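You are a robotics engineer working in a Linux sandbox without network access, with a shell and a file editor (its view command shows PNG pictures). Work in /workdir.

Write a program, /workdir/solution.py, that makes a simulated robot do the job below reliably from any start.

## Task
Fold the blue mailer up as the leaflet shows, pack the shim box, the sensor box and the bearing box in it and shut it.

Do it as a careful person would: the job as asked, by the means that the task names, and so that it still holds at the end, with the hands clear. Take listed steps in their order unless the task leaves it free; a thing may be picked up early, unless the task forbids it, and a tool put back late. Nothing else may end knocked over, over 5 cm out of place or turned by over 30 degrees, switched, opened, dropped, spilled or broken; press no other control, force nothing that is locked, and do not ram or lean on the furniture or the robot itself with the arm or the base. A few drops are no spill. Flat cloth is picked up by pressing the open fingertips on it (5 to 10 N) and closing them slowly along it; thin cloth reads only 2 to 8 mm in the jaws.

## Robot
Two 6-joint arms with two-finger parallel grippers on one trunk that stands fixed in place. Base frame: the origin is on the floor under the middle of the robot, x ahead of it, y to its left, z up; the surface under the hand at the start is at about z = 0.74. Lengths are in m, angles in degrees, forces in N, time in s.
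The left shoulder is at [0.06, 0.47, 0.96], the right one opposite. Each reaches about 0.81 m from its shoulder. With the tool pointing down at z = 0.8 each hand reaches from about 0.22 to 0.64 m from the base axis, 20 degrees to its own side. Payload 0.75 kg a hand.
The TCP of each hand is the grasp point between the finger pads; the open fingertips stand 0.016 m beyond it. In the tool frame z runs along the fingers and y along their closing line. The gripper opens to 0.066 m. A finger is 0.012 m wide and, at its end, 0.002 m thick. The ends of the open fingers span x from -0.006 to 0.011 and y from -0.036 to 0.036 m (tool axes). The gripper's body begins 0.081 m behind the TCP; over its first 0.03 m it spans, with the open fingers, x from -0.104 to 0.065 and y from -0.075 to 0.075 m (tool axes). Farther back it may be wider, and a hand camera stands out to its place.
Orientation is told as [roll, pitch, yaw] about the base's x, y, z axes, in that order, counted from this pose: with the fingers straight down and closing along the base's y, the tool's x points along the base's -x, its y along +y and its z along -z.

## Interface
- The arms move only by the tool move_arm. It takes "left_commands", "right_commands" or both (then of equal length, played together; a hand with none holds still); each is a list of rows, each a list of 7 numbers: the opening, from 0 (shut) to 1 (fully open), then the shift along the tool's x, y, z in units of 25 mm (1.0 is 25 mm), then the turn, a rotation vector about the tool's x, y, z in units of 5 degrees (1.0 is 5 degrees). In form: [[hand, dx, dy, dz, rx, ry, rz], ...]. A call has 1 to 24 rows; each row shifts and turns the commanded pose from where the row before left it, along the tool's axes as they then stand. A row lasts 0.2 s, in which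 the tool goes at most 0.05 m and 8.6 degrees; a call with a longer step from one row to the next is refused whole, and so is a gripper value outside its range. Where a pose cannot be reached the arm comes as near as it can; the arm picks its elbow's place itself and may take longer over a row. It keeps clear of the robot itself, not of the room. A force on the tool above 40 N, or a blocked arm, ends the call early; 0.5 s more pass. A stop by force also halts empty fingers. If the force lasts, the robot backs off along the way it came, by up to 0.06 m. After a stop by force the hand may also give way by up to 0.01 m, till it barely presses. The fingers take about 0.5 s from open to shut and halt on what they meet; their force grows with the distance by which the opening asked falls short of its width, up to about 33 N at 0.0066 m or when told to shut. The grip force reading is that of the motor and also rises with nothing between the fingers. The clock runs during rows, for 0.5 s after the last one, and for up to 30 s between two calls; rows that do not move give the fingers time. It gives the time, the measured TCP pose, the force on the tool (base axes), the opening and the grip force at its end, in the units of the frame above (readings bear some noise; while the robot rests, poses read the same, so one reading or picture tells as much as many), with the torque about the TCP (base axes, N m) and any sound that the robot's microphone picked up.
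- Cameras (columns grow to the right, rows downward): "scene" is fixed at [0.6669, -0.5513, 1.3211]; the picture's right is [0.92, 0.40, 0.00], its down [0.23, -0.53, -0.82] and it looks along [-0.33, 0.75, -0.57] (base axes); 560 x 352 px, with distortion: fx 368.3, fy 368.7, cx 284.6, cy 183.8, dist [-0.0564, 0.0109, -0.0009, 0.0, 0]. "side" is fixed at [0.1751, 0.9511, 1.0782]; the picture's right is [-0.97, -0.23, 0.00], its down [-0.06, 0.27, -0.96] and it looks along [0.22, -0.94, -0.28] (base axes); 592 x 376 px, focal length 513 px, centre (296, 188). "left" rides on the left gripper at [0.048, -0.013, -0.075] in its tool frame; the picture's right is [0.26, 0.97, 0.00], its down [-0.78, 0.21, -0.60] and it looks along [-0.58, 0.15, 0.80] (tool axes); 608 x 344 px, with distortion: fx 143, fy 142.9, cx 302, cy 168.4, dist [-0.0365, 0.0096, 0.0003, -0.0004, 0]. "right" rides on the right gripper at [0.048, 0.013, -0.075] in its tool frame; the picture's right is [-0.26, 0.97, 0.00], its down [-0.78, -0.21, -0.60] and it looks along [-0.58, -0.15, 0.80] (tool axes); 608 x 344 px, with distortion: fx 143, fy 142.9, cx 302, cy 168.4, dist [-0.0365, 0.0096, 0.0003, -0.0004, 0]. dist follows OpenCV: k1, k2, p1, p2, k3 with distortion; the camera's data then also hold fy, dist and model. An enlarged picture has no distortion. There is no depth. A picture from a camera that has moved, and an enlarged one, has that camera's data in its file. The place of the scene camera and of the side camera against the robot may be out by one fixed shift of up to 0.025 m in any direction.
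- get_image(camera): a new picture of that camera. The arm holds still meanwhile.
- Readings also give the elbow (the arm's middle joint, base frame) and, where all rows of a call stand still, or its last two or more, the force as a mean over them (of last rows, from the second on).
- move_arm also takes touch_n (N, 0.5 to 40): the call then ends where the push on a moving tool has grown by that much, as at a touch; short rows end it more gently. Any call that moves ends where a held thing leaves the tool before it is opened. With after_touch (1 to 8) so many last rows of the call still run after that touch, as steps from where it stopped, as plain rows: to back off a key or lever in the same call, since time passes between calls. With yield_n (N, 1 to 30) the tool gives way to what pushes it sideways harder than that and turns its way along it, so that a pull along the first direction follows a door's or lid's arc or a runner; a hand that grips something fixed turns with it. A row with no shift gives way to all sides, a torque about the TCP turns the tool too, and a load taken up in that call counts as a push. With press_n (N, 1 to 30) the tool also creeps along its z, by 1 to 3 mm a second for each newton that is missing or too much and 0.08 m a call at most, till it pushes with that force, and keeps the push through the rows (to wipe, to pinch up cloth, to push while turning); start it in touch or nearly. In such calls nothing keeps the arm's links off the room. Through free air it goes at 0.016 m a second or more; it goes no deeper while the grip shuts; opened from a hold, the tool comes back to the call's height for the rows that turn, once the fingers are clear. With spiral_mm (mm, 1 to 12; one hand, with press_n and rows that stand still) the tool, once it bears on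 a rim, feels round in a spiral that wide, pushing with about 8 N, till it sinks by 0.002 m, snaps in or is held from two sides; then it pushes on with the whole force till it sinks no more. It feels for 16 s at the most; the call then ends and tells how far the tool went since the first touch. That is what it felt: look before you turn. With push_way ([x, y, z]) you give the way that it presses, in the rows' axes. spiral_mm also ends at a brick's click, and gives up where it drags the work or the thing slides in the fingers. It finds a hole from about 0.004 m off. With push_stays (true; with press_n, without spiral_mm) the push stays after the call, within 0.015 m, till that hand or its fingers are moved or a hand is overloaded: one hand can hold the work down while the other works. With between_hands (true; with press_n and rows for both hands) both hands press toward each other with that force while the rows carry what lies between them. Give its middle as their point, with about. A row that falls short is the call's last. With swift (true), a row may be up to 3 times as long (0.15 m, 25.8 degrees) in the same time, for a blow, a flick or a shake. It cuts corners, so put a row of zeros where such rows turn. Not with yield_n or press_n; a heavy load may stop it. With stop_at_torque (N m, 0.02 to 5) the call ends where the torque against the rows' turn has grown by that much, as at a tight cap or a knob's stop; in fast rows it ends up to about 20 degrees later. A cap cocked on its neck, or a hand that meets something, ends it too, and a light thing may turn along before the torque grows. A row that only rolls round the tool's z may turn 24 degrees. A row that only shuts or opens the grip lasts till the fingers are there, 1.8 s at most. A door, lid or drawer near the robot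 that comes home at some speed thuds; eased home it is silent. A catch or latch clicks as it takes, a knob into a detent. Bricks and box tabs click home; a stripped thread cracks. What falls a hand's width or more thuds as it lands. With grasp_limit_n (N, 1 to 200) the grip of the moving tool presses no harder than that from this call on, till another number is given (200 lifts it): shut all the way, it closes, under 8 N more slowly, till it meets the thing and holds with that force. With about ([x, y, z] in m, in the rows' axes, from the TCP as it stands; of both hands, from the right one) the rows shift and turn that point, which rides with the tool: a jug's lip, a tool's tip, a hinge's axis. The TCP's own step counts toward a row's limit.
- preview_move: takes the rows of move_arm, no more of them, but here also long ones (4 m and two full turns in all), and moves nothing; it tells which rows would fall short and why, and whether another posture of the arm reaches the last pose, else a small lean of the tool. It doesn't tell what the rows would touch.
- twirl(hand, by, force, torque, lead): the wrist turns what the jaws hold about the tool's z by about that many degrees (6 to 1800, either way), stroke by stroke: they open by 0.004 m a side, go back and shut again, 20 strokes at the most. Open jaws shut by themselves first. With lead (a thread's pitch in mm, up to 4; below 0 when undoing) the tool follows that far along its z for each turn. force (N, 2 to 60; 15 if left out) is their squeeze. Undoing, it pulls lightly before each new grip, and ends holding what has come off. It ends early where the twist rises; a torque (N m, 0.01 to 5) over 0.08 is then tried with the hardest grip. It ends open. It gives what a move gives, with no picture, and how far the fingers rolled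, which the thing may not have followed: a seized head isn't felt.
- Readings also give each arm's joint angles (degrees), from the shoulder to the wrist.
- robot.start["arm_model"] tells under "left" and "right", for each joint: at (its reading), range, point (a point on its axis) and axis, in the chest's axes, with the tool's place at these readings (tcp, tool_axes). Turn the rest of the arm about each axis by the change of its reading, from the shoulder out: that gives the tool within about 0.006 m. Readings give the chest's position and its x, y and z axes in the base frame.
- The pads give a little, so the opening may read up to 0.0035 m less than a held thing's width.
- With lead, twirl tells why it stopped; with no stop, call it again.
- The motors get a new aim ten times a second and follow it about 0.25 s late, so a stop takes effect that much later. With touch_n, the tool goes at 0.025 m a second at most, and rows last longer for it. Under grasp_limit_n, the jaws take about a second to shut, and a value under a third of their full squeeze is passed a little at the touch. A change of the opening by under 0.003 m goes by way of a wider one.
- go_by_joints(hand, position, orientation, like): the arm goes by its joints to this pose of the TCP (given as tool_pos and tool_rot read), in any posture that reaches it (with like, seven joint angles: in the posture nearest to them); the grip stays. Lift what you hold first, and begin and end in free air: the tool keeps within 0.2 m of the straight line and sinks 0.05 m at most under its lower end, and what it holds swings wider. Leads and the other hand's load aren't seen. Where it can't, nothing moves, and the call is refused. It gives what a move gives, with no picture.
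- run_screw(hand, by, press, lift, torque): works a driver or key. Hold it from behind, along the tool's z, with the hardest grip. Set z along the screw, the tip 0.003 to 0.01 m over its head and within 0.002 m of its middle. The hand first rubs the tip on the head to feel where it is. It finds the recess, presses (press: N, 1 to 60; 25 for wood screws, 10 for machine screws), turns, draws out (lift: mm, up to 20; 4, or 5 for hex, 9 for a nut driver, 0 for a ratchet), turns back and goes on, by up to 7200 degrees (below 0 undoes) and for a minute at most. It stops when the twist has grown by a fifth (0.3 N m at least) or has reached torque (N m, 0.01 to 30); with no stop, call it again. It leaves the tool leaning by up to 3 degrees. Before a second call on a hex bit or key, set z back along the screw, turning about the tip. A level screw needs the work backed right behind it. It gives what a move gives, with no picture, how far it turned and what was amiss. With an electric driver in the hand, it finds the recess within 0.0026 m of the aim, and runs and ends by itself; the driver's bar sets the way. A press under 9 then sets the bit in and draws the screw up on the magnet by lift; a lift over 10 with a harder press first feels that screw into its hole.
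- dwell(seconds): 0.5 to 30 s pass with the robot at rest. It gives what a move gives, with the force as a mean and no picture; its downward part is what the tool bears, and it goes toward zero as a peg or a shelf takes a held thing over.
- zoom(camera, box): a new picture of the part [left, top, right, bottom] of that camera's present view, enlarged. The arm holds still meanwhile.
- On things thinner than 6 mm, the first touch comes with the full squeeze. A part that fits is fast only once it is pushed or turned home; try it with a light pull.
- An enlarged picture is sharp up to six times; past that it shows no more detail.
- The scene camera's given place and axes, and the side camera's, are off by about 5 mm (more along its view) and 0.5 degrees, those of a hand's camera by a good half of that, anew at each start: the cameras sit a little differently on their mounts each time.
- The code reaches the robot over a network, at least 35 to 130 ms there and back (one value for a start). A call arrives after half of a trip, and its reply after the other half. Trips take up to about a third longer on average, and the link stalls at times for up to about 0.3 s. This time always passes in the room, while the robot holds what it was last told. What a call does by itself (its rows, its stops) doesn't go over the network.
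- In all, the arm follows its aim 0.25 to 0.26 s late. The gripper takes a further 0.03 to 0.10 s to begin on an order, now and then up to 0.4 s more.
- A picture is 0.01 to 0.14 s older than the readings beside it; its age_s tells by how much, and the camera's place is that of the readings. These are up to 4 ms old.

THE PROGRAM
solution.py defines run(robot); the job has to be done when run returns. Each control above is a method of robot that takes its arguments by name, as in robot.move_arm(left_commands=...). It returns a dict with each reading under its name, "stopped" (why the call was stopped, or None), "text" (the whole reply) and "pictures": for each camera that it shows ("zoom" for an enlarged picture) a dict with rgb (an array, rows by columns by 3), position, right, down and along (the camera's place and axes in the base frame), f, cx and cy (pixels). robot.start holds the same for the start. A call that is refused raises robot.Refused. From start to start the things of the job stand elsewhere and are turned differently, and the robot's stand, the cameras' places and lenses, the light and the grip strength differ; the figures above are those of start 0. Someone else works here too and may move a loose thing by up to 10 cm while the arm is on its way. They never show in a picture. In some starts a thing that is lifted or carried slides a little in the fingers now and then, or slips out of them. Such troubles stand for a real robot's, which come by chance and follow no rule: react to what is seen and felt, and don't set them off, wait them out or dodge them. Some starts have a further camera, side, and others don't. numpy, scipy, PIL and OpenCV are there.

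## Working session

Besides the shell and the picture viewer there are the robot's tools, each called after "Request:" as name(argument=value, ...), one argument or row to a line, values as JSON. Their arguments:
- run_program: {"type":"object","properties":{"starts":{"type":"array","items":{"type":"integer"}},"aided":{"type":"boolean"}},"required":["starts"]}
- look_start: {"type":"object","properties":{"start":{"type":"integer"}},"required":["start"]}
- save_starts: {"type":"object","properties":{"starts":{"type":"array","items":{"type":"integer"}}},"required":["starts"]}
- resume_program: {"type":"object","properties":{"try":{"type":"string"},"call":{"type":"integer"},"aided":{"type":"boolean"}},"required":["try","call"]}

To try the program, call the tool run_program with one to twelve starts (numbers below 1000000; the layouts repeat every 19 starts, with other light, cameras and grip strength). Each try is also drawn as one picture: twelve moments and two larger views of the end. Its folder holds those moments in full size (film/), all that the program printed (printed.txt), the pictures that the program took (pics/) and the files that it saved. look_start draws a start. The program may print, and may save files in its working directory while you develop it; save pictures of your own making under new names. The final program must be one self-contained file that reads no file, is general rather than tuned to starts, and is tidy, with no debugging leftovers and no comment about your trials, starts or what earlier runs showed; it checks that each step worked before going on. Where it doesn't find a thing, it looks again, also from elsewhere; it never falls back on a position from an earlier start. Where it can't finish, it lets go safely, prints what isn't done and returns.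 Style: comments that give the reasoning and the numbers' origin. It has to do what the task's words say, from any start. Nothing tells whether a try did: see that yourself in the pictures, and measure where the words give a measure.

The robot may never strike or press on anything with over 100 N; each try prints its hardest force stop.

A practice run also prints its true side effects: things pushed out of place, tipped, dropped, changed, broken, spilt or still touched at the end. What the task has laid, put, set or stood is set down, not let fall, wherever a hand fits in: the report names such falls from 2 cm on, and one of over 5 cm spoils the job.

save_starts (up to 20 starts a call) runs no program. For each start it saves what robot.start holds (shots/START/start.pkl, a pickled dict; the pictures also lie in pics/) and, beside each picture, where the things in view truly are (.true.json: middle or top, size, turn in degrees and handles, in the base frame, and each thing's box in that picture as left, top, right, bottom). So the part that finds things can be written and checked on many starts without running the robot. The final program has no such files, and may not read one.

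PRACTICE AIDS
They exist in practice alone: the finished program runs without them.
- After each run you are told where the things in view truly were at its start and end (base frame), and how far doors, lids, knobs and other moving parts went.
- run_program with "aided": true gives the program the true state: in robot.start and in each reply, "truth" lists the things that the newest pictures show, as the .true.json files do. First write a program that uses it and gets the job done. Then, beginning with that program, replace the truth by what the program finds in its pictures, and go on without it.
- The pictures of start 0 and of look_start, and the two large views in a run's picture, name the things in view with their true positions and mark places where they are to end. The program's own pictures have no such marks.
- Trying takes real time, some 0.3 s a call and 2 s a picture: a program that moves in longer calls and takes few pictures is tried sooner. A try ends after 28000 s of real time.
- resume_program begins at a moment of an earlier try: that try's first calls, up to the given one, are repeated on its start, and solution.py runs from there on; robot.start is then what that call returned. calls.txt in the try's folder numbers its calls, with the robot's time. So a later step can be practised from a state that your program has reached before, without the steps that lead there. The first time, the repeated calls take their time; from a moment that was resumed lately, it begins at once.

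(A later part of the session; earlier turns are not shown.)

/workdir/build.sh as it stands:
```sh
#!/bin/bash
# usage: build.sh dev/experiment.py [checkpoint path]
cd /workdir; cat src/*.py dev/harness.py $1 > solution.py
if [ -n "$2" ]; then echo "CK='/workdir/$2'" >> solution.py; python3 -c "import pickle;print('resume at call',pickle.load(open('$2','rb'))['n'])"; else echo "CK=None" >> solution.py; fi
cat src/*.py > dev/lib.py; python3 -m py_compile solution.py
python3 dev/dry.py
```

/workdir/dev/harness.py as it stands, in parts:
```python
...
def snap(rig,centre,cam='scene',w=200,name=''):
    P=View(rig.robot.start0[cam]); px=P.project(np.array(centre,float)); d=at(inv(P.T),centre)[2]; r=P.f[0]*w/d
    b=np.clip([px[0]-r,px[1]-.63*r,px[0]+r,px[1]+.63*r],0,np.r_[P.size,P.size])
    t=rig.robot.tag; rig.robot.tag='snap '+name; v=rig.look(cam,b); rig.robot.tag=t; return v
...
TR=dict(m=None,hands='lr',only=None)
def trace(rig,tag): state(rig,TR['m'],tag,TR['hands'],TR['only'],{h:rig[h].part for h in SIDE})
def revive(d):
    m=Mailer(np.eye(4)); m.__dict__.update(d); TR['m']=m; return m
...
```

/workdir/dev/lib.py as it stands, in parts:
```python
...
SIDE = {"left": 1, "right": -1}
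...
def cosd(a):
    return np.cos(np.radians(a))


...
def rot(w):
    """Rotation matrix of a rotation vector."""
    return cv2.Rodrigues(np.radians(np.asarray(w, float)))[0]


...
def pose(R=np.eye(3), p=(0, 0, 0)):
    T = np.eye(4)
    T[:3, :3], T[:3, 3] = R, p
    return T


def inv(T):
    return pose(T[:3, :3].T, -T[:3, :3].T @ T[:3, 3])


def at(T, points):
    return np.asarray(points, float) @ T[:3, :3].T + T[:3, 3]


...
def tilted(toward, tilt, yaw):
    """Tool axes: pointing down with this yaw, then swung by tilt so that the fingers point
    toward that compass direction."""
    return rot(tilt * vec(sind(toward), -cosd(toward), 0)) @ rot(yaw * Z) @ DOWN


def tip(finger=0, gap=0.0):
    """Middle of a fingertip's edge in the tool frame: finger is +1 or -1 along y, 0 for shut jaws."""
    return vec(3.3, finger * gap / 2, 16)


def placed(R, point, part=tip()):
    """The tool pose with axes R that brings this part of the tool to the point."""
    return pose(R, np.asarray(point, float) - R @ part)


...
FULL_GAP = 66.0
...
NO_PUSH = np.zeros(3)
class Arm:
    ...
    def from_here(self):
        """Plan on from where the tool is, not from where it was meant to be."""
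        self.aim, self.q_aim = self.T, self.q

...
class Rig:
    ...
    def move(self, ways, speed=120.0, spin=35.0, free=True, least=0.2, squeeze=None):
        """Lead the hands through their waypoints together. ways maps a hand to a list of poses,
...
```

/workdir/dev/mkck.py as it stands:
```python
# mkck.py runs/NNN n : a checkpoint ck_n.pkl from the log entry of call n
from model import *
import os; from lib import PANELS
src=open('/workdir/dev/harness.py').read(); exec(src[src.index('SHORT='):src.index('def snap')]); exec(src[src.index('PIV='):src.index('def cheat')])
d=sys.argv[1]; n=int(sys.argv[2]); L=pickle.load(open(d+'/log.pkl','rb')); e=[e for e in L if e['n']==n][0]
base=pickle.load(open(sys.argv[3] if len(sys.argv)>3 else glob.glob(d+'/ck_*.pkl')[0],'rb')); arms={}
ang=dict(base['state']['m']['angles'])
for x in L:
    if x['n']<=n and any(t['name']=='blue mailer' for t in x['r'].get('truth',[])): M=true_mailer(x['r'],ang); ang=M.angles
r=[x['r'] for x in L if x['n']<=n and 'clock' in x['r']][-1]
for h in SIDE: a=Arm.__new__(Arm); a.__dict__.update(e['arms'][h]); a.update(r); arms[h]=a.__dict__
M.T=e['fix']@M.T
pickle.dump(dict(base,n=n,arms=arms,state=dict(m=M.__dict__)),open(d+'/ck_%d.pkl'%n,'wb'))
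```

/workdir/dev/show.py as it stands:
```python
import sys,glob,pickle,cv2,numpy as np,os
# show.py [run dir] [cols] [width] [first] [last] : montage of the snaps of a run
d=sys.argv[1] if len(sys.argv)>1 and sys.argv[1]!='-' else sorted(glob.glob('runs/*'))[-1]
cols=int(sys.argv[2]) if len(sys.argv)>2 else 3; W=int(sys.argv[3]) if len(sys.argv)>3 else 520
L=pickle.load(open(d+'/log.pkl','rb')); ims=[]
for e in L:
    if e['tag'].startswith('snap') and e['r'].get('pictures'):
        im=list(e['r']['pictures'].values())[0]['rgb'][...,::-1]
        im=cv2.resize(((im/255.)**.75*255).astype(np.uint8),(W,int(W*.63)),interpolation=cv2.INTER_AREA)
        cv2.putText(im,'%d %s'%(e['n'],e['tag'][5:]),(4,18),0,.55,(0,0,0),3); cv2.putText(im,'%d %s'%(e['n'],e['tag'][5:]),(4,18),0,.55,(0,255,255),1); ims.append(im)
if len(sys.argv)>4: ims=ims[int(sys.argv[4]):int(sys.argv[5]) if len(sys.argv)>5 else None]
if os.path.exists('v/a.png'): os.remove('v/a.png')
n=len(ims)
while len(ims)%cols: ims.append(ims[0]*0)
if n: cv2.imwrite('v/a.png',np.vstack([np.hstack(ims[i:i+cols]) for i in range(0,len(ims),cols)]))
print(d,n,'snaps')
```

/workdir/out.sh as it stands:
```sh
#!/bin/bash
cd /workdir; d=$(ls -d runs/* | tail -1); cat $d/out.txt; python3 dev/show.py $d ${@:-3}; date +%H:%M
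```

View /workdir/v/b.png

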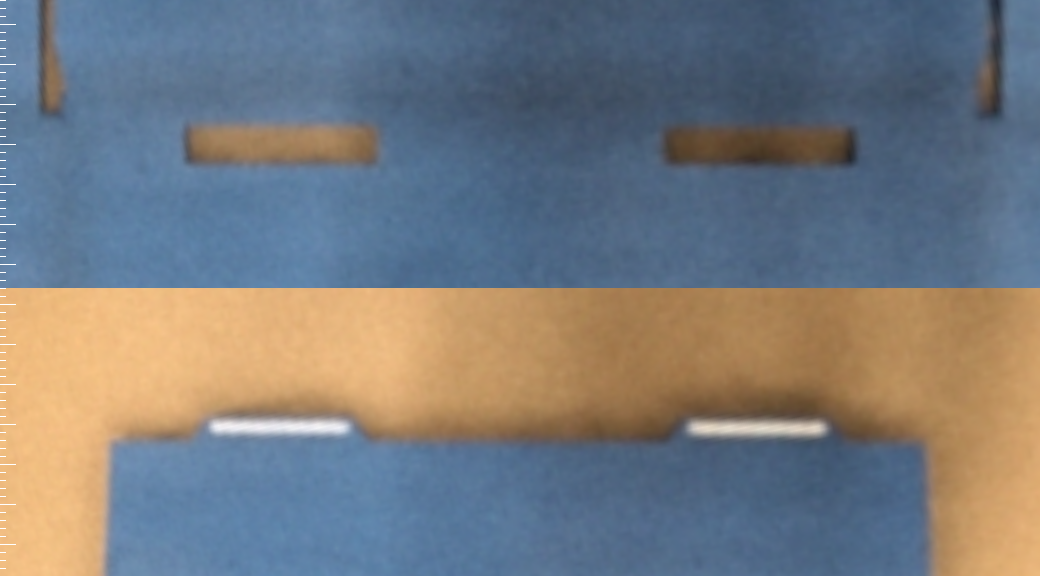

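```bash
cd /workdir; for r in 052 053 054; do echo == $r; grep -E "roll|pinch|down|press|open" runs/${r}_start1/out.txt | tail -12 | cut -c1-170; done; python3 - <<'E'
import pickle
for run in ('057','059','058'):
  L=pickle.load(open('/workdir/runs/%s_start1/log.pkl'%run,'rb'))
  for e in L[:14] if run!='057' else L[16:26]:
    tr={t['name'][12:]:t.get('now') for t in e['r'].get('truth',[])}
    print(run,e['n'],[tr.get(k) for k in('back wall','front wall','left back ear','left front ear','left outer wall','left wall top','left inner wall')])
E
```

```text
== 052
roll (42, 44, 45, 20, 0.5) gap 66 t720 l[1 154 104] e[-1 1 -2] M(403,1,0 y-3 t0) F=86 B=80 Lfe=102 Lout=50 Ltop=31 Lin=11
roll (52, 56, 45, 22, 1) gap 66 t721 l[-2 127 109] e[1 0 0] M(403,1,0 y-3 t0) F=86 Lfe=102 Lbe=103 Lout=59 Ltop=31 Lin=11
roll (62, 70, 44, 22, 1.5) gap 66 t723 l[-2 97 107] e[2 1 0] M(403,1,0 y-3 t0) F=86 Lfe=102 Lbe=103 Lout=75 Ltop=35 Lin=12
roll (75, 80, 43, 22, 2) gap 66 t724 l[-2 71 98] e[2 0 0] M(403,1,0 y-3 t0) F=86 Lfe=102 Lbe=103 Lout=86 Ltop=45 Lin=16
roll (88, 90, 42, 22, 2.5) gap 50 t726 l[0 53 81] e[0 -4 1] M(403,1,0 y-3 t0) F=86 Lfe=102 Lbe=103 Lout=91 Ltop=66 Lin=21
roll (90, 110, 44, 20, 3) gap 53 t728 l[3 48 65] e[-3 -2 0] M(403,1,0 y-3 t0) F=86 B=80 Lfe=102 Lbe=100 Lout=90 Ltop=70 Lin=40
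roll (90, 130, 46, 15, 3) gap 46 t729 l[3 55 48] e[-3 -4 1] M(403,1,0 y-3 t0) F=87 B=80 Lfe=97 Lbe=92 Lout=89 Ltop=71 Lin=65
roll (90, 150, 48, 8, 2) gap 32 t730 l[3 63 39] e[-3 -2 -3] M(403,1,0 y-3 t0) F=87 B=80 Lfe=92 Lbe=89 Lout=89 Ltop=69 Lin=84
    roll_flap(rig,m,h); cheat(rig,m); trace(rig,'rolled')
  File "solution.py", line 993, in roll_flap
== 053
roll (75, 80, 43, 22, 2) gap 66 t724 l[-1 70 99] e[1 1 -1] M(403,1,0 y-3 t0) F=86 Lfe=102 Lbe=103 Lout=86 Ltop=45 Lin=16
roll (88, 90, 42, 22, 2.5) gap 50 t726 l[0 53 82] e[0 -4 0] M(403,1,0 y-3 t0) F=86 Lfe=102 Lbe=103 Lout=91 Ltop=65 Lin=21
roll (90, 110, 44, 20, 3) gap 53 t728 l[3 47 66] e[-3 -1 -1] M(403,1,0 y-3 t0) F=86 B=80 Lfe=102 Lbe=101 Lout=91 Ltop=71 Lin=38
roll (90, 130, 46, 15, 3) gap 46 t729 l[2 54 49] e[-2 -4 0] M(403,1,0 y-3 t0) F=86 B=80 Lfe=97 Lbe=92 Lout=89 Ltop=71 Lin=63
roll (90, 150, 48, 8, 2) gap 34 t730 l[2 63 39] e[-2 -2 -3] M(403,1,0 y-3 t0) F=86 B=80 Lfe=92 Lbe=89 Lout=89 Ltop=68 Lin=83
roll (90, 168, 48, 2, 1) gap 21 t733 l[1 75 36] e[-2 1 -7] M(404,0,1 y-3 t1) F=86 B=80 Lfe=90 Lbe=89 Lout=89 Ltop=64 Lin=104
roll (90, 180, 48, -2, 0) gap 11 t734 l[0 84 35] e[-3 3 -8] M(404,-1,1 y-4 t1) F=86 B=80 Lfe=90 Lbe=90 Lout=90 Ltop=65 Lin=114
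pinch gap 10 t735 l[-1 84 35] e[-2 3 -9] M(404,-1,1 y-4 t1) F=86 B=81 Lfe=90 Lbe=90 Lout=90 Ltop=62 Lin=117
down gap 10 t736 l[-1 85 33] e[-1 3 -7] M(404,-2,0 y-3 t0) F=86 B=81 Lfe=90 Lbe=90 Lout=90 Ltop=62 Lin=117
down gap 10 t737 l[-1 85 33] e[-1 3 -7] M(403,-2,0 y-3 t0) F=86 B=81 Lfe=90 Lbe=90 Lout=90 Ltop=62 Lin=117
open t742 l[-2 89 30] e[1 0 3] M(403,-2,0 y-3 t0) F=86 B=81 Lfe=90 Lbe=90 Lout=90 Ltop=59 Lin=111
rolled t744 l[0 88 110] e[-1 2 -12] M(403,-2,0 y-3 t0) F=86 Lfe=90 Lbe=89 Lout=52 Ltop=38 Lin=70
== 054
roll (78, 76, 38, 22, 2) gap 66 t735 l[2 72 94] e[0 -2 2] M(402,1,0 y-3 t0) F=86 Lfe=102 Lbe=103 Lout=88 Ltop=46 Lin=16
roll (89, 90, 36, 22, 2.5) gap 46 t737 l[3 54 78] e[-2 -2 2] M(402,1,0 y-3 t0) F=86 Lfe=102 Lbe=103 Lout=91 Ltop=71 Lin=21
roll (90, 110, 37, 18, 3) gap 47 t738 l[3 54 64] e[-2 -2 1] M(402,1,0 y-3 t0) F=86 B=80 Lfe=103 Lbe=100 Lout=91 Ltop=69 Lin=47
roll (90, 130, 40, 12, 3) gap 42 t739 l[3 59 49] e[-2 -4 2] M(402,1,0 y-3 t0) F=86 B=80 Lfe=98 Lbe=94 Lout=90 Ltop=73 Lin=66
roll (90, 150, 45, 6, 2) gap 33 t740 l[3 65 37] e[-1 -3 0] M(402,1,0 y-3 t0) F=86 B=80 Lfe=91 Lbe=89 Lout=89 Ltop=72 Lin=83
roll (90, 168, 50, 2, 1) gap 18 t742 l[3 76 29] e[-2 -1 -3] M(402,1,0 y-3 t0) F=86 B=81 Lfe=90 Lbe=90 Lout=90 Ltop=71 Lin=102
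roll (90, 180, 55, -1, 0) gap 10 t743 l[1 84 25] e[0 1 -6] M(402,0,0 y-3 t0) F=86 B=81 Lfe=90 Lbe=90 Lout=90 Ltop=69 Lin=111
pinch gap 10 t744 l[1 85 25] e[-1 1 -5] M(402,0,0 y-3 t0) F=86 B=81 Lfe=90 Lbe=90 Lout=90 Ltop=69 Lin=111
down gap 10 t745 l[1 85 25] e[-1 1 -5] M(402,0,0 y-3 t0) F=86 B=81 Lfe=90 Lbe=90 Lout=90 Ltop=69 Lin=111
down gap 10 t746 l[1 85 24] e[-1 1 -5] M(402,0,0 y-3 t0) F=86 B=82 Lfe=90 Lbe=90 Lout=90 Ltop=69 Lin=111
open t751 l[-3 92 14] e[3 -2 11] M(402,0,0 y-3 t0) F=86 B=82 Lfe=90 Lbe=90 Lout=90 Ltop=67 Lin=109
rolled t752 l[-2 90 89] e[2 -1 0] M(402,0,0 y-3 t0) F=86 Lfe=89 Lbe=89 Lout=59 Ltop=40 Lin=66
057 403 [81.6, 86.2, 102.6, 101.8, 90.9, 69.1, 20.9]
057 404 [81.6, 86.1, 101.4, 106.0, 91.1, 72.4, 42.0]
057 405 [81.6, 86.1, 89.1, 92.3, 88.3, 78.8, 58.1]
057 406 [81.6, 86.1, 89.2, 90.8, 88.8, 78.3, 76.1]
057 407 [81.7, 86.1, 89.4, 89.4, 89.3, 77.5, 92.9]
057 408 [81.9, 86.1, 89.9, 89.6, 89.9, 69.2, 109.5]
057 409 [82.0, 86.0, 89.7, 89.7, 90.1, 69.3, 110.8]
057 410 [82.1, 86.0, 89.7, 89.7, 90.2, 69.4, 110.7]
057 411 [82.1, 86.0, 89.7, 89.7, 90.1, 69.6, 110.5]
057 412 [82.1, 86.0, 89.7, 89.7, 90.1, 69.6, 110.5]
059 410 [82.1, 86.0, 89.6, 89.6, 90.0, 69.1, 110.9]
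059 411 [86.3, 86.0, 89.6, 89.6, 90.0, 68.5, 111.5]
059 412 [82.1, 86.0, 89.6, 89.6, 90.0, 68.6, 111.4]
059 413 [81.9, 86.0, 89.6, 89.6, 90.0, 68.6, 111.4]
059 414 [81.8, 86.0, 89.6, 89.6, 90.0, 68.6, 111.4]
059 415 [81.8, 86.0, 89.6, 89.6, 90.0, 68.6, 111.4]
059 416 [81.8, 86.0, 89.6, 89.6, 90.0, 68.6, 111.4]
059 417 [81.8, 86.0, 89.6, 89.6, 90.0, 68.6, 111.4]
059 418 [81.8, 86.0, 89.6, 89.6, 90.0, 68.7, 111.3]
059 419 [81.8, 86.0, 89.6, 89.6, 90.0, 68.7, 111.3]
059 420 [81.9, 86.0, 89.6, 89.6, 90.0, 68.4, 111.6]
059 421 [82.0, 86.0, 89.6, 89.6, 90.0, 68.3, 111.7]
059 422 [81.9, 86.0, 89.6, 89.6, 90.0, 68.5, 111.5]
059 423 [81.9, 86.0, 89.6, 89.6, 90.0, 68.9, 111.1]
058 398 [83.4, 86.3, None, None, None, 30.4, 11.2]
058 399 [90.5, 86.3, None, None, None, None, 11.2]
058 400 [91.5, None, None, None, None, 30.4, 11.2]
058 401 [91.6, None, None, None, 48.6, 30.4, 11.2]
058 402 [91.8, None, None, 101.6, 53.5, 30.4, 11.2]
058 403 [92.0, None, 102.6, 101.6, 72.3, 31.9, 11.4]
058 404 [92.0, None, 102.6, 101.6, 84.8, 48.0, 17.3]
058 405 [91.4, 86.3, 102.6, 101.6, 90.4, 65.0, 26.6]
058 406 [91.2, 86.3, 102.6, 101.6, 90.2, 66.9, 50.1]
058 407 [91.1, 86.6, 95.8, 91.4, 87.7, 79.5, 57.3]
058 408 [91.0, 86.5, 91.9, 90.3, 89.2, 94.7, 59.0]
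058 409 [91.1, 86.5, 89.5, 89.6, 89.3, 94.8, 68.6]
058 410 [91.1, 86.5, 89.5, 89.6, 89.3, 94.7, 68.8]
058 411 [91.1, 86.5, 89.5, 89.6, 89.3, 94.2, 69.4]
```

```bash
cd /workdir; (cd dev; python3 mkck.py ../runs/058_start1 408); cat > dev/x22.py <<'E'
def experiment(rig,m):
    m=revive(m); h='left'; o='right'; s=1; N='L'; TR['hands']='l'
    TR['only']='F B %sfe %sbe %sout %stop %sin'%(N,N,N,N,N)
    a=rig[h]; a.from_here(); a.push=NO_PUSH
    def to(gap,z,tilt):
        R = m.T[:3, :3] @ rot(-s * tilt * X) @ tilted(0, 10, -170 * s); a.part=tip(s,gap)
        return placed(R,at(m.T,(2,s*94.7,z)),tip(-s,gap)),gap
    for gap,z,tilt in ((28,37,5),(23,36,4),(19,36,3),(15,35,2),(12,34,1),(9,33,0),(0,33,0)):
        T,g=to(max(gap,9.5),z,tilt); rig.move({h:[(T,gap)]*2},20,free=False,squeeze=200); trace(rig,'gap %.1f %s'%(a.gap,a.force))
    a.from_here(); T=a.aim
    rig.move({h:[(T,0)]*3},free=False,squeeze=10); trace(rig,'relax gap %.1f %s'%(a.gap,a.force))
    for d in (-3,-6,-10,-14):
        rig.move({h:[(pose(p=d*Z)@T,0,-8*Z)]*2},20,free=False); trace(rig,'d%d gap %.1f %s'%(d,a.gap,a.force))
    snap(rig,at(m.T,(0,60*s,30)),'scene',120)
    a.from_here(); rig.move({h: [(a.aim, 26, NO_PUSH)] * 3}, free=False,squeeze=200); trace(rig,'open')
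    rig.move({h: [pose(p=75 * Z) @ a.aim]}, 60); trace(rig,'out'); snap(rig,at(m.T,(0,60*s,30)),'scene',120)
E
./build.sh dev/x22.py runs/058_start1/ck_408.pkl
```

```text
resume at call 408
dry: 14 s experiment:1159 l tip+1/Lin -6,f+1/Lin -5
```

Request:
resume_program(
  try="058_start1",
  call=408,
  aided=true,
)

```text
start 1: the program ran to its end; ended at 766 s after 16 calls; force stops 0; side effects: spares box lid is still touched; spares box right dust is still touched; picture: runs/061_start1/film.png
truly, at the start (base frame, m): blue mailer middle [0.298, -0.024, 0.741], turned -61.0 degrees; shim box middle [0.337, 0.45, 0.748], turned 135.0 degrees; blue mailer inside top [0.301, -0.022, 0.743], turned -61.0 degrees; sensor box middle [0.496, 0.313, 0.748], turned 99.0 degrees; bearing box middle [0.226, -0.379, 0.748], turned 143.0 degrees; blue mailer left lid wing middle [0.407, 0.16, 0.741], turned to 0.0 degrees (shut 90.0, open 0.0); blue mailer left back ear middle [0.323, 0.121, 0.741], turned to 0.0 degrees (shut 90.0, open 0.0); blue mailer right outer wall middle [0.36, -0.138, 0.741], turned to -0.0 degrees (shut 90.0, open 0.0); blue mailer right wall top middle [0.379, -0.173, 0.741], turned to 0.0 degrees (shut 90.0, open 0.0); blue mailer right front ear middle [0.272, -0.169, 0.741], turned to -0.0 degrees (shut 90.0, open 0.0); blue mailer right back ear middle [0.433, -0.081, 0.741], turned to 0.0 degrees (shut 90.0, open 0.0); blue mailer left inner wall middle [0.198, 0.16, 0.741], turned to 0.0 degrees (shut 90.0, open 0.0); blue mailer right inner wall middle [0.398, -0.207, 0.741], turned to 0.0 degrees (shut 90.0, open 0.0); blue mailer front wall middle [0.216, -0.068, 0.741], turned to -0.0 degrees (shut 90.0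, open 0.0); blue mailer left wall top middle [0.216, 0.125, 0.741], turned to 0.0 degrees (shut 90.0, open 0.0); blue mailer back wall middle [0.379, 0.021, 0.741], turned to -0.0 degrees (shut 90.0, open 0.0)
truly, at the end (base frame, m): blue mailer middle [0.385, -0.002, 0.742], turned -90.0 degrees; shim box middle [0.337, 0.45, 0.748], turned 135.0 degrees; blue mailer inside top [0.389, -0.003, 0.743], turned -90.0 degrees; sensor box middle [0.496, 0.313, 0.748], turned 99.0 degrees; bearing box middle [0.226, -0.379, 0.748], turned 143.0 degrees; blue mailer right lid wing middle [0.459, -0.112, 0.868], turned to 2.7 degrees (shut 90.0, open 0.0); blue mailer left inner wall middle [0.386, 0.105, 0.825], turned to 40.8 degrees (shut 90.0, open 0.0); blue mailer right back ear middle [0.421, -0.087, 0.78], turned to 102.5 degrees (shut 90.0, open 0.0); blue mailer left lid wing middle [0.462, 0.106, 0.867], turned to -1.4 degrees (shut 90.0, open 0.0); blue mailer left wall top middle [0.386, 0.136, 0.802], turned to 54.8 degrees (shut 90.0, open 0.0); blue mailer left back ear middle [0.421, 0.087, 0.78], turned to 89.5 degrees (shut 90.0, open 0.0); blue mailer lid middle [0.461, -0.003, 0.868], turned to -3.6 degrees (shut 90.0, open 0.0); blue mailer left front ear middle [0.352, 0.088, 0.778], turned to 89.7 degrees (shut 90.0, open 0.0); blue mailer left outer wall middle [0.386, 0.114, 0.77], turned to 51.2 degrees (shut 90.0, open 0.0); blue mailer back wall middle [0.446, -0.003, 0.778], turned to 82.6 degrees (shut 90.0, open 0.0); blue mailer right front ear middle [0.35, -0.087, 0.778], turned to 102.2 degrees (shut 90.0, open 0.0)
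truly, parts that move: blue mailer left lid wing turns from 90 (shut) to 0 (open) degrees: 0 at the start, -1.5 to 0.7 on the way, -1.4 at the end; blue mailer left back ear turns from 90 (shut) to 0 (open) degrees: 0 at the start, 0 to 102.6 on the way, 89.5 at the end; blue mailer right outer wall turns from 90 (shut) to 0 (open) degrees: -0 at the start, -0.3 to 0.1 on the way, -0.3 at the end; blue mailer right wall top turns from 90 (shut) to 0 (open) degrees: 0 at the start, 0 to 0.4 on the way, 0.4 at the end; blue mailer right front ear turns from 90 (shut) to 0 (open) degrees: -0 at the start, -0 to 102.3 on the way, 102.2 at the end; blue mailer right back ear turns from 90 (shut) to 0 (open) degrees: 0 at the start, 0 to 102.5 on the way, 102.5 at the end; blue mailer left inner wall turns from 90 (shut) to 0 (open) degrees: 0 at the start, 0 to 70.8 on the way, 40.8 at the end; blue mailer right inner wall turns from 90 (shut) to 0 (open) degrees: 0 at the start, 0 to 0 on the way, 0 at the end
```

```bash
cd /workdir; ./out.sh 2
```

```text
gap 28.2 [-8.3 9.2 1.2] t750 l[3 68 38] e[3 0 2] M(394,1,1 y-1 t0) F=86 B=91 Lfe=90 Lbe=90 Lout=89 Ltop=96 Lin=60
gap 23.2 [-7. 7.1 2.6] t751 l[4 72 38] e[2 2 0] M(395,-1,1 y0 t0) F=86 B=91 Lfe=90 Lbe=90 Lout=89 Ltop=98 Lin=64
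gap 21.4 [-3.9 5.9 0.8] t753 l[3 75 38] e[1 3 -1] M(395,-1,1 y0 t0) F=86 B=91 Lfe=90 Lbe=90 Lout=89 Ltop=96 Lin=68
gap 20.8 [-4.5 6.3 0.8] t754 l[3 77 38] e[1 5 -2] M(395,-1,1 y0 t0) F=86 B=91 Lfe=90 Lbe=90 Lout=89 Ltop=95 Lin=69
gap 20.5 [-6. 7.6 2.1] t755 l[3 78 38] e[0 7 -4] M(395,-1,1 y0 t0) F=86 B=91 Lfe=90 Lbe=90 Lout=89 Ltop=94 Lin=69
gap 20.5 [-6.4 7.2 5.1] t756 l[3 80 38] e[0 8 -5] M(395,-1,1 y0 t0) F=86 B=91 Lfe=90 Lbe=90 Lout=89 Ltop=94 Lin=69
gap 20.5 [-7.1 8.2 5.4] t756 l[3 80 38] e[0 8 -5] M(395,-1,1 y0 t0) F=86 B=91 Lfe=90 Lbe=90 Lout=89 Ltop=94 Lin=70
relax gap 20.8 [-5.3 7.1 5.1] t758 l[3 80 38] e[0 0 0] M(395,-1,0 y0 t0) F=86 B=91 Lfe=90 Lbe=90 Lout=89 Ltop=93 Lin=70
d-3 gap 20.8 [-2.7 3.6 16.4] t759 l[3 79 38] e[0 1 -3] M(395,-2,0 y0 t0) F=86 B=91 Lfe=90 Lbe=90 Lout=89 Ltop=93 Lin=70
d-6 gap 21.4 [-3.4 5.3 17.3] t760 l[3 79 36] e[-1 1 -3] M(395,-2,0 y0 t0) F=86 B=91 Lfe=90 Lbe=90 Lout=89 Ltop=93 Lin=71
d-10 gap 22.3 [-3.8 6.2 17.4] t762 l[4 79 32] e[-2 2 -4] M(395,-2,0 y0 t0) F=86 B=91 Lfe=90 Lbe=90 Lout=89 Ltop=93 Lin=71
d-14 gap 22.6 [0. 0.1 19. ] t763 l[5 78 31] e[-2 2 -6] M(395,-2,0 y0 t0) F=86 B=91 Lfe=90 Lbe=90 Lout=89 Ltop=93 Lin=71
open t764 l[2 77 22] e[4 0 8] M(394,-1,1 y0 t0) F=86 B=91 Lfe=90 Lbe=90 Lout=89 Ltop=93 Lin=71
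out t766 l[14 77 106] e[1 2 0] M(385,-2,1 y0 t0) B=83 Lfe=90 Lbe=90 Lout=51 Ltop=55 Lin=41
runs/061_start1 2 snaps
12:46
```

```bash
cd /workdir; (cd dev; python3 mkck.py ../runs/058_start1 402); cat > dev/x22.py <<'E'
def experiment(rig,m):
    m=mailer=revive(m); h='left'; o='right'; s=1; N='L'; TR['hands']='l'
    TR['only']='F B %sfe %sbe %sout %stop %sin'%(N,N,N,N,N)
    a=arm=rig[h]; a.from_here(); a.push=NO_PUSH
    def step(wall, curl, r, tilt, newtons):
        top = np.interp(curl, (0, 40, 90, 180), (0, 30, 60, 66))
        frame = mailer.frame(h + " inner wall", {h + " outer wall": wall, h + " wall top": top, h + " inner wall": curl - top})
        point, normal = at(frame, (0, SIDE[h] * (173.1 + r), 0)), frame[:3, 2]
        R = mailer.T[:3, :3] @ rot(-s * tilt * X) @ tilted(0, 10, -170 * s)
        gap = np.clip((94.7 - s * at(inv(mailer.T), point)[1]) / cosd(tilt) / cosd(10), 0, FULL_GAP) if wall > 85 else FULL_GAP
        arm.part = tip(s, gap)
        return placed(R, point, arm.part), gap, newtons * normal
    for row in ((56, 50, 56, 20, 0), (66, 60, 58, 22, 1), (80, 72, 56, 22, 1.5), (89, 90, 52, 22, 2),
                (90, 110, 47, 18, 2), (90, 130, 40, 12, 2), (90, 150, 33, 6, 1), (90, 168, 28, 2, 0), (90, 180, 26, 0, 0)):
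        rig.move({h: [step(*row)]}, 30, free=False, squeeze=200)
        trace(rig, "roll %s gap %.0f" % (row, arm.gap))
    a.from_here(); T=a.aim
    rig.move({h:[(T,0)]*3},free=False,squeeze=10); trace(rig,'relax gap %.1f %s'%(a.gap,a.force))
    for d in (-4,-8,-14,-20,-30):
        rig.move({h:[(pose(p=d*Z)@T,0,-8*Z)]*2},20,free=False); trace(rig,'d%d gap %.1f %s'%(d,a.gap,a.force))
    snap(rig,at(m.T,(0,60*s,30)),'scene',120)
    a.from_here(); rig.move({h: [(a.aim, 26, NO_PUSH)] * 3}, free=False,squeeze=200); trace(rig,'open')
    rig.move({h: [pose(p=75 * Z) @ a.aim]}, 60); trace(rig,'out'); snap(rig,at(m.T,(0,60*s,30)),'scene',120)
E
./build.sh dev/x22.py runs/058_start1/ck_402.pkl
```

```text
resume at call 402
dry: 20 s experiment:1166 l rail/Lin -9,f-1/Lin -7,f+1/Lfe 3
```

Request:
resume_program(
  try="058_start1",
  call=402,
  aided=true,
)

```text
start 1: the program ran to its end; ended at 764 s after 19 calls; force stops 0; side effects: spares box lid is still touched; spares box right dust is still touched; picture: runs/062_start1/film.png
truly, at the start (base frame, m): blue mailer middle [0.298, -0.024, 0.741], turned -61.0 degrees; shim box middle [0.337, 0.45, 0.748], turned 135.0 degrees; blue mailer inside top [0.301, -0.022, 0.743], turned -61.0 degrees; sensor box middle [0.496, 0.313, 0.748], turned 99.0 degrees; bearing box middle [0.226, -0.379, 0.748], turned 143.0 degrees; blue mailer left lid wing middle [0.407, 0.16, 0.741], turned to 0.0 degrees (shut 90.0, open 0.0); blue mailer left back ear middle [0.323, 0.121, 0.741], turned to 0.0 degrees (shut 90.0, open 0.0); blue mailer right outer wall middle [0.36, -0.138, 0.741], turned to -0.0 degrees (shut 90.0, open 0.0); blue mailer right wall top middle [0.379, -0.173, 0.741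], turned to 0.0 degrees (shut 90.0, open 0.0); blue mailer right front ear middle [0.272, -0.169, 0.741], turned to -0.0 degrees (shut 90.0, open 0.0); blue mailer right back ear middle [0.433, -0.081, 0.741], turned to 0.0 degrees (shut 90.0, open 0.0); blue mailer left inner wall middle [0.198, 0.16, 0.741], turned to 0.0 degrees (shut 90.0, open 0.0); blue mailer right inner wall middle [0.398, -0.207, 0.741], turned to 0.0 degrees (shut 90.0, open 0.0); blue mailer front wall middle [0.216, -0.068, 0.741], turned to -0.0 degrees (shut 90.0, open 0.0); blue mailer left wall top middle [0.216, 0.125, 0.741], turned to 0.0 degrees (shut 90.0, open 0.0); blue mailer back wall middle [0.379, 0.021, 0.741], turned to -0.0 degrees (shut 90.0, open 0.0)
truly, at the end (base frame, m): blue mailer middle [0.369, -0.005, 0.749], turned -91.0 degrees; shim box middle [0.337, 0.45, 0.748], turned 135.0 degrees; sensor box middle [0.496, 0.313, 0.748], turned 99.0 degrees; bearing box middle [0.226, -0.379, 0.748], turned 143.0 degrees; blue mailer left inner wall middle [0.38, 0.094, 0.829], turned to 40.5 degrees (shut 90.0, open 0.0); blue mailer right lid wing middle [0.459, -0.114, 0.866], turned to 2.4 degrees (shut 90.0, open 0.0); blue mailer right back ear middle [0.413, -0.089, 0.785], turned to 102.5 degrees (shut 90.0, open 0.0); blue mailer left wall top middle [0.378, 0.128, 0.811], turned to 57.9 degrees (shut 90.0, open 0.0); blue mailer left lid wing middle [0.464, 0.105, 0.863], turned to -1.4 degrees (shut 90.0, open 0.0); blue mailer left back ear middle [0.415, 0.085, 0.783], turned to 89.5 degrees (shut 90.0, open 0.0); blue mailer left front ear middle [0.341, 0.086, 0.788], turned to 89.5 degrees (shut 90.0, open 0.0); blue mailer left outer wall middle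 [0.375, 0.109, 0.778], turned to 56.6 degrees (shut 90.0, open 0.0); blue mailer lid middle [0.462, -0.004, 0.865], turned to 9.0 degrees (shut 90.0, open 0.0); blue mailer back wall middle [0.438, -0.005, 0.777], turned to 75.9 degrees (shut 90.0, open 0.0); blue mailer right front ear middle [0.338, -0.088, 0.79], turned to 102.2 degrees (shut 90.0, open 0.0); blue mailer right outer wall middle [0.368, -0.135, 0.75], turned to -0.3 degrees (shut 90.0, open 0.0)
truly, parts that move: blue mailer left lid wing turns from 90 (shut) to 0 (open) degrees: 0 at the start, -1.7 to 0.7 on the way, -1.4 at the end; blue mailer left back ear turns from 90 (shut) to 0 (open) degrees: 0 at the start, 0 to 102.6 on the way, 89.5 at the end; blue mailer right outer wall turns from 90 (shut) to 0 (open) degrees: -0 at the start, -0.3 to 0.1 on the way, -0.3 at the end; blue mailer right wall top turns from 90 (shut) to 0 (open) degrees: 0 at the start, 0 to 0.4 on the way, 0.4 at the end; blue mailer right front ear turns from 90 (shut) to 0 (open) degrees: -0 at the start, -0 to 102.3 on the way, 102.2 at the end; blue mailer right back ear turns from 90 (shut) to 0 (open) degrees: 0 at the start, 0 to 102.5 on the way, 102.5 at the end; blue mailer left inner wall turns from 90 (shut) to 0 (open) degrees: 0 at the start, 0 to 72.1 on the way, 40.5 at the end; blue mailer right inner wall turns from 90 (shut) to 0 (open) degrees: 0 at the start, 0 to 0 on the way, 0 at the end
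```

```bash
cd /workdir; ./out.sh 2
```

```text
roll (56, 50, 56, 20, 0) gap 66 t740 l[1 120 123] e[-1 0 0] M(394,3,1 y-1 t0) B=92 Lfe=102 Lout=62 Ltop=30 Lin=11
roll (66, 60, 58, 22, 1) gap 66 t742 l[0 85 125] e[0 3 -2] M(394,2,1 y-1 t0) B=92 Lfe=102 Lbe=103 Lout=76 Ltop=34 Lin=12
roll (80, 72, 56, 22, 1.5) gap 66 t744 l[1 52 106] e[0 1 0] M(394,2,1 y-1 t0) B=92 Lfe=102 Lbe=103 Lout=85 Ltop=48 Lin=18
roll (89, 90, 52, 22, 2) gap 66 t746 l[1 37 79] e[-1 0 1] M(394,2,1 y-1 t0) F=86 B=91 Lfe=102 Lbe=103 Lout=90 Ltop=67 Lin=23
roll (90, 110, 47, 18, 2) gap 56 t747 l[2 45 62] e[-2 0 1] M(394,0,0 y0 t0) F=86 B=91 Lfe=102 Lbe=103 Lout=90 Ltop=69 Lin=44
roll (90, 130, 40, 12, 2) gap 41 t748 l[1 58 54] e[-1 0 0] M(394,0,0 y0 t0) F=86 B=91 Lfe=90 Lbe=96 Lout=88 Ltop=85 Lin=46
roll (90, 150, 33, 6, 1) gap 26 t749 l[0 71 50] e[0 2 -1] M(395,-2,1 y0 t0) F=86 B=91 Lfe=90 Lbe=90 Lout=89 Ltop=95 Lin=57
roll (90, 168, 28, 2, 0) gap 18 t751 l[-1 79 51] e[2 5 0] M(393,-1,2 y0 t1) F=86 B=91 Lfe=90 Lbe=90 Lout=89 Ltop=97 Lin=65
roll (90, 180, 26, 0, 0) gap 17 t752 l[-2 81 52] e[4 7 -1] M(390,-1,3 y0 t3) F=86 B=91 Lfe=90 Lbe=90 Lout=89 Ltop=97 Lin=65
relax gap 17.7 [-8.7 11.1 3.8] t753 l[-2 81 52] e[0 1 0] M(390,-1,3 y0 t3) F=86 B=91 Lfe=90 Lbe=90 Lout=89 Ltop=97 Lin=66
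d-4 gap 18.0 [-2.7 2.7 16.7] t754 l[-1 80 48] e[1 2 0] M(391,-2,0 y0 t0) F=86 B=89 Lfe=90 Lbe=90 Lout=90 Ltop=93 Lin=70
d-8 gap 18.6 [-0.7 -1. 18.8] t756 l[0 80 46] e[0 3 -1] M(391,-2,0 y0 t0) F=86 B=89 Lfe=90 Lbe=90 Lout=90 Ltop=93 Lin=70
d-14 gap 19.5 [-1.4 2.4 20.1] t757 l[0 80 43] e[0 3 -4] M(391,-2,0 y0 t0) F=86 B=89 Lfe=90 Lbe=90 Lout=89 Ltop=97 Lin=66
d-20 gap 20.8 [-5.8 7.7 20.7] t759 l[1 79 39] e[-1 4 -7] M(391,-2,0 y0 t0) F=86 B=89 Lfe=90 Lbe=90 Lout=89 Ltop=97 Lin=66
d-30 gap 23.9 [-3.5 3.7 19.5] t760 l[2 78 30] e[-2 5 -7] M(391,-2,0 y0 t0) F=86 B=89 Lfe=90 Lbe=90 Lout=89 Ltop=97 Lin=66
open t762 l[-1 77 20] e[4 -1 10] M(390,0,1 y0 t1) F=86 B=90 Lfe=90 Lbe=90 Lout=89 Ltop=92 Lin=72
out t764 l[18 79 106] e[-2 1 -2] M(370,-5,8 y-1 t7) B=77 Lfe=90 Lbe=90 Lout=57 Ltop=58 Lin=40
runs/062_start1 2 snaps
12:50
```

```bash
cd /workdir; python3 - <<'E'
s=open('dev/x22.py').read()
s=s.replace("top = np.interp(curl, (0, 40, 90, 180), (0, 30, 60, 66))","top = np.interp(curl, (0, 40, 90, 110, 150,163,172,180), (0, 30, 62, 68, 94,92,74,72))")
s=s.replace("(90, 110, 47, 18, 2), (90, 130, 40, 12, 2), (90, 150, 33, 6, 1), (90, 168, 28, 2, 0), (90, 180, 26, 0, 0))","(90, 110, 52, 18, 2), (90, 130, 57, 12, 2), (90, 150, 63, 5, 1), (90, 162, 66, 1, 0), (90, 172, 66, 0, 0), (90, 180, 66, 0, 0))")
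s=s.replace("for d in (-4,-8,-14,-20,-30)","for d in (-2,-4,-6)")
open('dev/x22.py','w').write(s)
E
./build.sh dev/x22.py runs/058_start1/ck_402.pkl
```

```text
resume at call 402
dry: 19 s experiment:1166 l rail/Lin -26,f-1/Lin -5,f+1/Lfe 3
```

Request:
resume_program(
  try="058_start1",
  call=402,
  aided=true,
)

```text
start 1: the program ran to its end; ended at 762 s after 19 calls; force stops 0; side effects: spares box lid is still touched; spares box right dust is still touched; picture: runs/063_start1/film.png
truly, at the start (base frame, m): blue mailer middle [0.298, -0.024, 0.741], turned -61.0 degrees; shim box middle [0.337, 0.45, 0.748], turned 135.0 degrees; blue mailer inside top [0.301, -0.022, 0.743], turned -61.0 degrees; sensor box middle [0.496, 0.313, 0.748], turned 99.0 degrees; bearing box middle [0.226, -0.379, 0.748], turned 143.0 degrees; blue mailer left lid wing middle [0.407, 0.16, 0.741], turned to 0.0 degrees (shut 90.0, open 0.0); blue mailer left back ear middle [0.323, 0.121, 0.741], turned to 0.0 degrees (shut 90.0, open 0.0); blue mailer right outer wall middle [0.36, -0.138, 0.741], turned to -0.0 degrees (shut 90.0, open 0.0); blue mailer right wall top middle [0.379, -0.173, 0.741], turned to 0.0 degrees (shut 90.0, open 0.0); blue mailer right front ear middle [0.272, -0.169, 0.741], turned to -0.0 degrees (shut 90.0, open 0.0); blue mailer right back ear middle [0.433, -0.081, 0.741], turned to 0.0 degrees (shut 90.0, open 0.0); blue mailer left inner wall middle [0.198, 0.16, 0.741], turned to 0.0 degrees (shut 90.0, open 0.0); blue mailer right inner wall middle [0.398, -0.207, 0.741], turned to 0.0 degrees (shut 90.0, open 0.0); blue mailer front wall middle [0.216, -0.068, 0.741], turned to -0.0 degrees (shut 90.0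, open 0.0); blue mailer left wall top middle [0.216, 0.125, 0.741], turned to 0.0 degrees (shut 90.0, open 0.0); blue mailer back wall middle [0.379, 0.021, 0.741], turned to -0.0 degrees (shut 90.0, open 0.0)
truly, at the end (base frame, m): blue mailer middle [0.394, -0.001, 0.742], turned -91.0 degrees; shim box middle [0.337, 0.45, 0.748], turned 135.0 degrees; blue mailer inside top [0.398, -0.001, 0.743], turned -91.0 degrees; sensor box middle [0.496, 0.313, 0.748], turned 99.0 degrees; bearing box middle [0.226, -0.379, 0.748], turned 143.0 degrees; blue mailer left wall top middle [0.395, 0.089, 0.815], turned to 79.7 degrees (shut 90.0, open 0.0); blue mailer right lid wing middle [0.465, -0.111, 0.868], turned to 1.3 degrees (shut 90.0, open 0.0); blue mailer left inner wall middle [0.395, 0.085, 0.78], turned to 99.6 degrees (shut 90.0, open 0.0); blue mailer left outer wall middle [0.395, 0.092, 0.778], turned to 89.7 degrees (shut 90.0, open 0.0); blue mailer left front ear middle [0.362, 0.089, 0.779], turned to 89.6 degrees (shut 90.0, open 0.0); blue mailer right back ear middle [0.428, -0.086, 0.778], turned to 102.5 degrees (shut 90.0, open 0.0); blue mailer left back ear middle [0.429, 0.089, 0.778], turned to 89.5 degrees (shut 90.0, open 0.0); blue mailer lid middle [0.467, -0.002, 0.868], turned to -8.3 degrees (shut 90.0, open 0.0); blue mailer left lid wing middle [0.468, 0.107, 0.867], turned to -1.4 degrees (shut 90.0, open 0.0); blue mailer back wall middle [0.453, -0.002, 0.778], turned to 86.6 degrees (shut 90.0, open 0.0); blue mailer right front ear middle [0.36, -0.085, 0.778], turned to 102.2 degrees (shut 90.0, open 0.0)
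truly, parts that move: blue mailer left lid wing turns from 90 (shut) to 0 (open) degrees: 0 at the start, -1.7 to 0.7 on the way, -1.4 at the end; blue mailer left back ear turns from 90 (shut) to 0 (open) degrees: 0 at the start, 0 to 102.6 on the way, 89.5 at the end; blue mailer right outer wall turns from 90 (shut) to 0 (open) degrees: -0 at the start, -0 to -0 on the way, 0 at the end; blue mailer right wall top turns from 90 (shut) to 0 (open) degrees: 0 at the start, 0 to 0 on the way, 0 at the end; blue mailer right front ear turns from 90 (shut) to 0 (open) degrees: -0 at the start, -0 to 102.3 on the way, 102.2 at the end; blue mailer right back ear turns from 90 (shut) to 0 (open) degrees: 0 at the start, 0 to 102.5 on the way, 102.5 at the end; blue mailer left inner wall turns from 90 (shut) to 0 (open) degrees: 0 at the start, 0 to 110 on the way, 99.6 at the end; blue mailer right inner wall turns from 90 (shut) to 0 (open) degrees: 0 at the start, 0 to 0 on the way, 0 at the end
```

```bash
cd /workdir; ./out.sh 2
```

```text
roll (56, 50, 56, 20, 0) gap 66 t740 l[1 120 123] e[-1 0 0] M(394,3,1 y-1 t0) B=92 Lfe=102 Lout=62 Ltop=30 Lin=11
roll (66, 60, 58, 22, 1) gap 66 t742 l[-1 85 124] e[1 3 -2] M(394,2,1 y-1 t0) B=92 Lfe=102 Lbe=103 Lout=76 Ltop=34 Lin=12
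roll (80, 72, 56, 22, 1.5) gap 66 t744 l[1 52 106] e[-1 1 0] M(394,2,1 y-1 t0) B=92 Lfe=102 Lbe=103 Lout=85 Ltop=48 Lin=18
roll (89, 90, 52, 22, 2) gap 66 t746 l[1 37 80] e[-1 0 0] M(394,2,1 y-1 t0) F=86 B=91 Lfe=102 Lbe=103 Lout=90 Ltop=66 Lin=24
roll (90, 110, 52, 18, 2) gap 63 t747 l[2 40 60] e[-2 -1 1] M(394,1,1 y-1 t0) F=86 B=91 Lfe=102 Lbe=103 Lout=90 Ltop=68 Lin=45
roll (90, 130, 57, 12, 2) gap 53 t748 l[3 46 39] e[-3 -3 1] M(394,1,1 y-1 t0) F=86 B=91 Lfe=96 Lbe=100 Lout=89 Ltop=73 Lin=63
roll (90, 150, 63, 5, 1) gap 42 t750 l[3 55 22] e[-3 1 -2] M(394,0,1 y0 t0) F=86 B=91 Lfe=90 Lbe=92 Lout=89 Ltop=88 Lin=65
roll (90, 162, 66, 1, 0) gap 31 t751 l[1 65 13] e[-2 4 -1] M(395,-1,0 y0 t0) F=86 B=91 Lfe=90 Lbe=90 Lout=89 Ltop=92 Lin=71
   [411] TEXT stopped in row 1 (left hand): the held thing left the tool; the commanded pose is now the measured one
roll (90, 172, 66, 0, 0) gap 19 t753 l[-2 78 11] e[1 2 0] M(395,-2,2 y0 t1) F=86 B=89 Lfe=90 Lbe=90 Lout=90 Ltop=71 Lin=104
roll (90, 180, 66, 0, 0) gap 10 t754 l[-3 85 10] e[2 4 1] M(394,-1,1 y0 t0) F=86 B=87 Lfe=90 Lbe=90 Lout=90 Ltop=70 Lin=110
relax gap 9.9 [3.9 -3.2 -0.9] t755 l[-3 85 10] e[0 0 0] M(394,-1,1 y0 t1) F=86 B=87 Lfe=90 Lbe=90 Lout=90 Ltop=70 Lin=110
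d-2 gap 9.9 [0.6 0.7 17.7] t756 l[-3 85 9] e[0 0 -1] M(394,-1,0 y0 t0) F=86 B=87 Lfe=90 Lbe=90 Lout=90 Ltop=74 Lin=107
d-4 gap 9.9 [0. 1.5 20. ] t757 l[-3 85 8] e[0 0 -2] M(394,-1,0 y0 t0) F=86 B=87 Lfe=90 Lbe=90 Lout=90 Ltop=79 Lin=101
   [417] TEXT heard: click, click
d-6 gap 9.9 [-1.6 1.9 20.9] t758 l[-2 84 6] e[0 0 -2] M(394,-1,0 y0 t0) F=86 B=87 Lfe=90 Lbe=90 Lout=90 Ltop=80 Lin=100
open t760 l[-2 88 4] e[0 -3 2] M(394,-1,0 y0 t0) F=86 B=87 Lfe=90 Lbe=90 Lout=90 Ltop=80 Lin=100
out t762 l[-2 86 78] e[0 -1 3] M(394,-1,1 y-1 t0) B=87 Lfe=90 Lbe=90 Lout=90 Ltop=80 Lin=100
runs/063_start1 2 snaps
12:52
```

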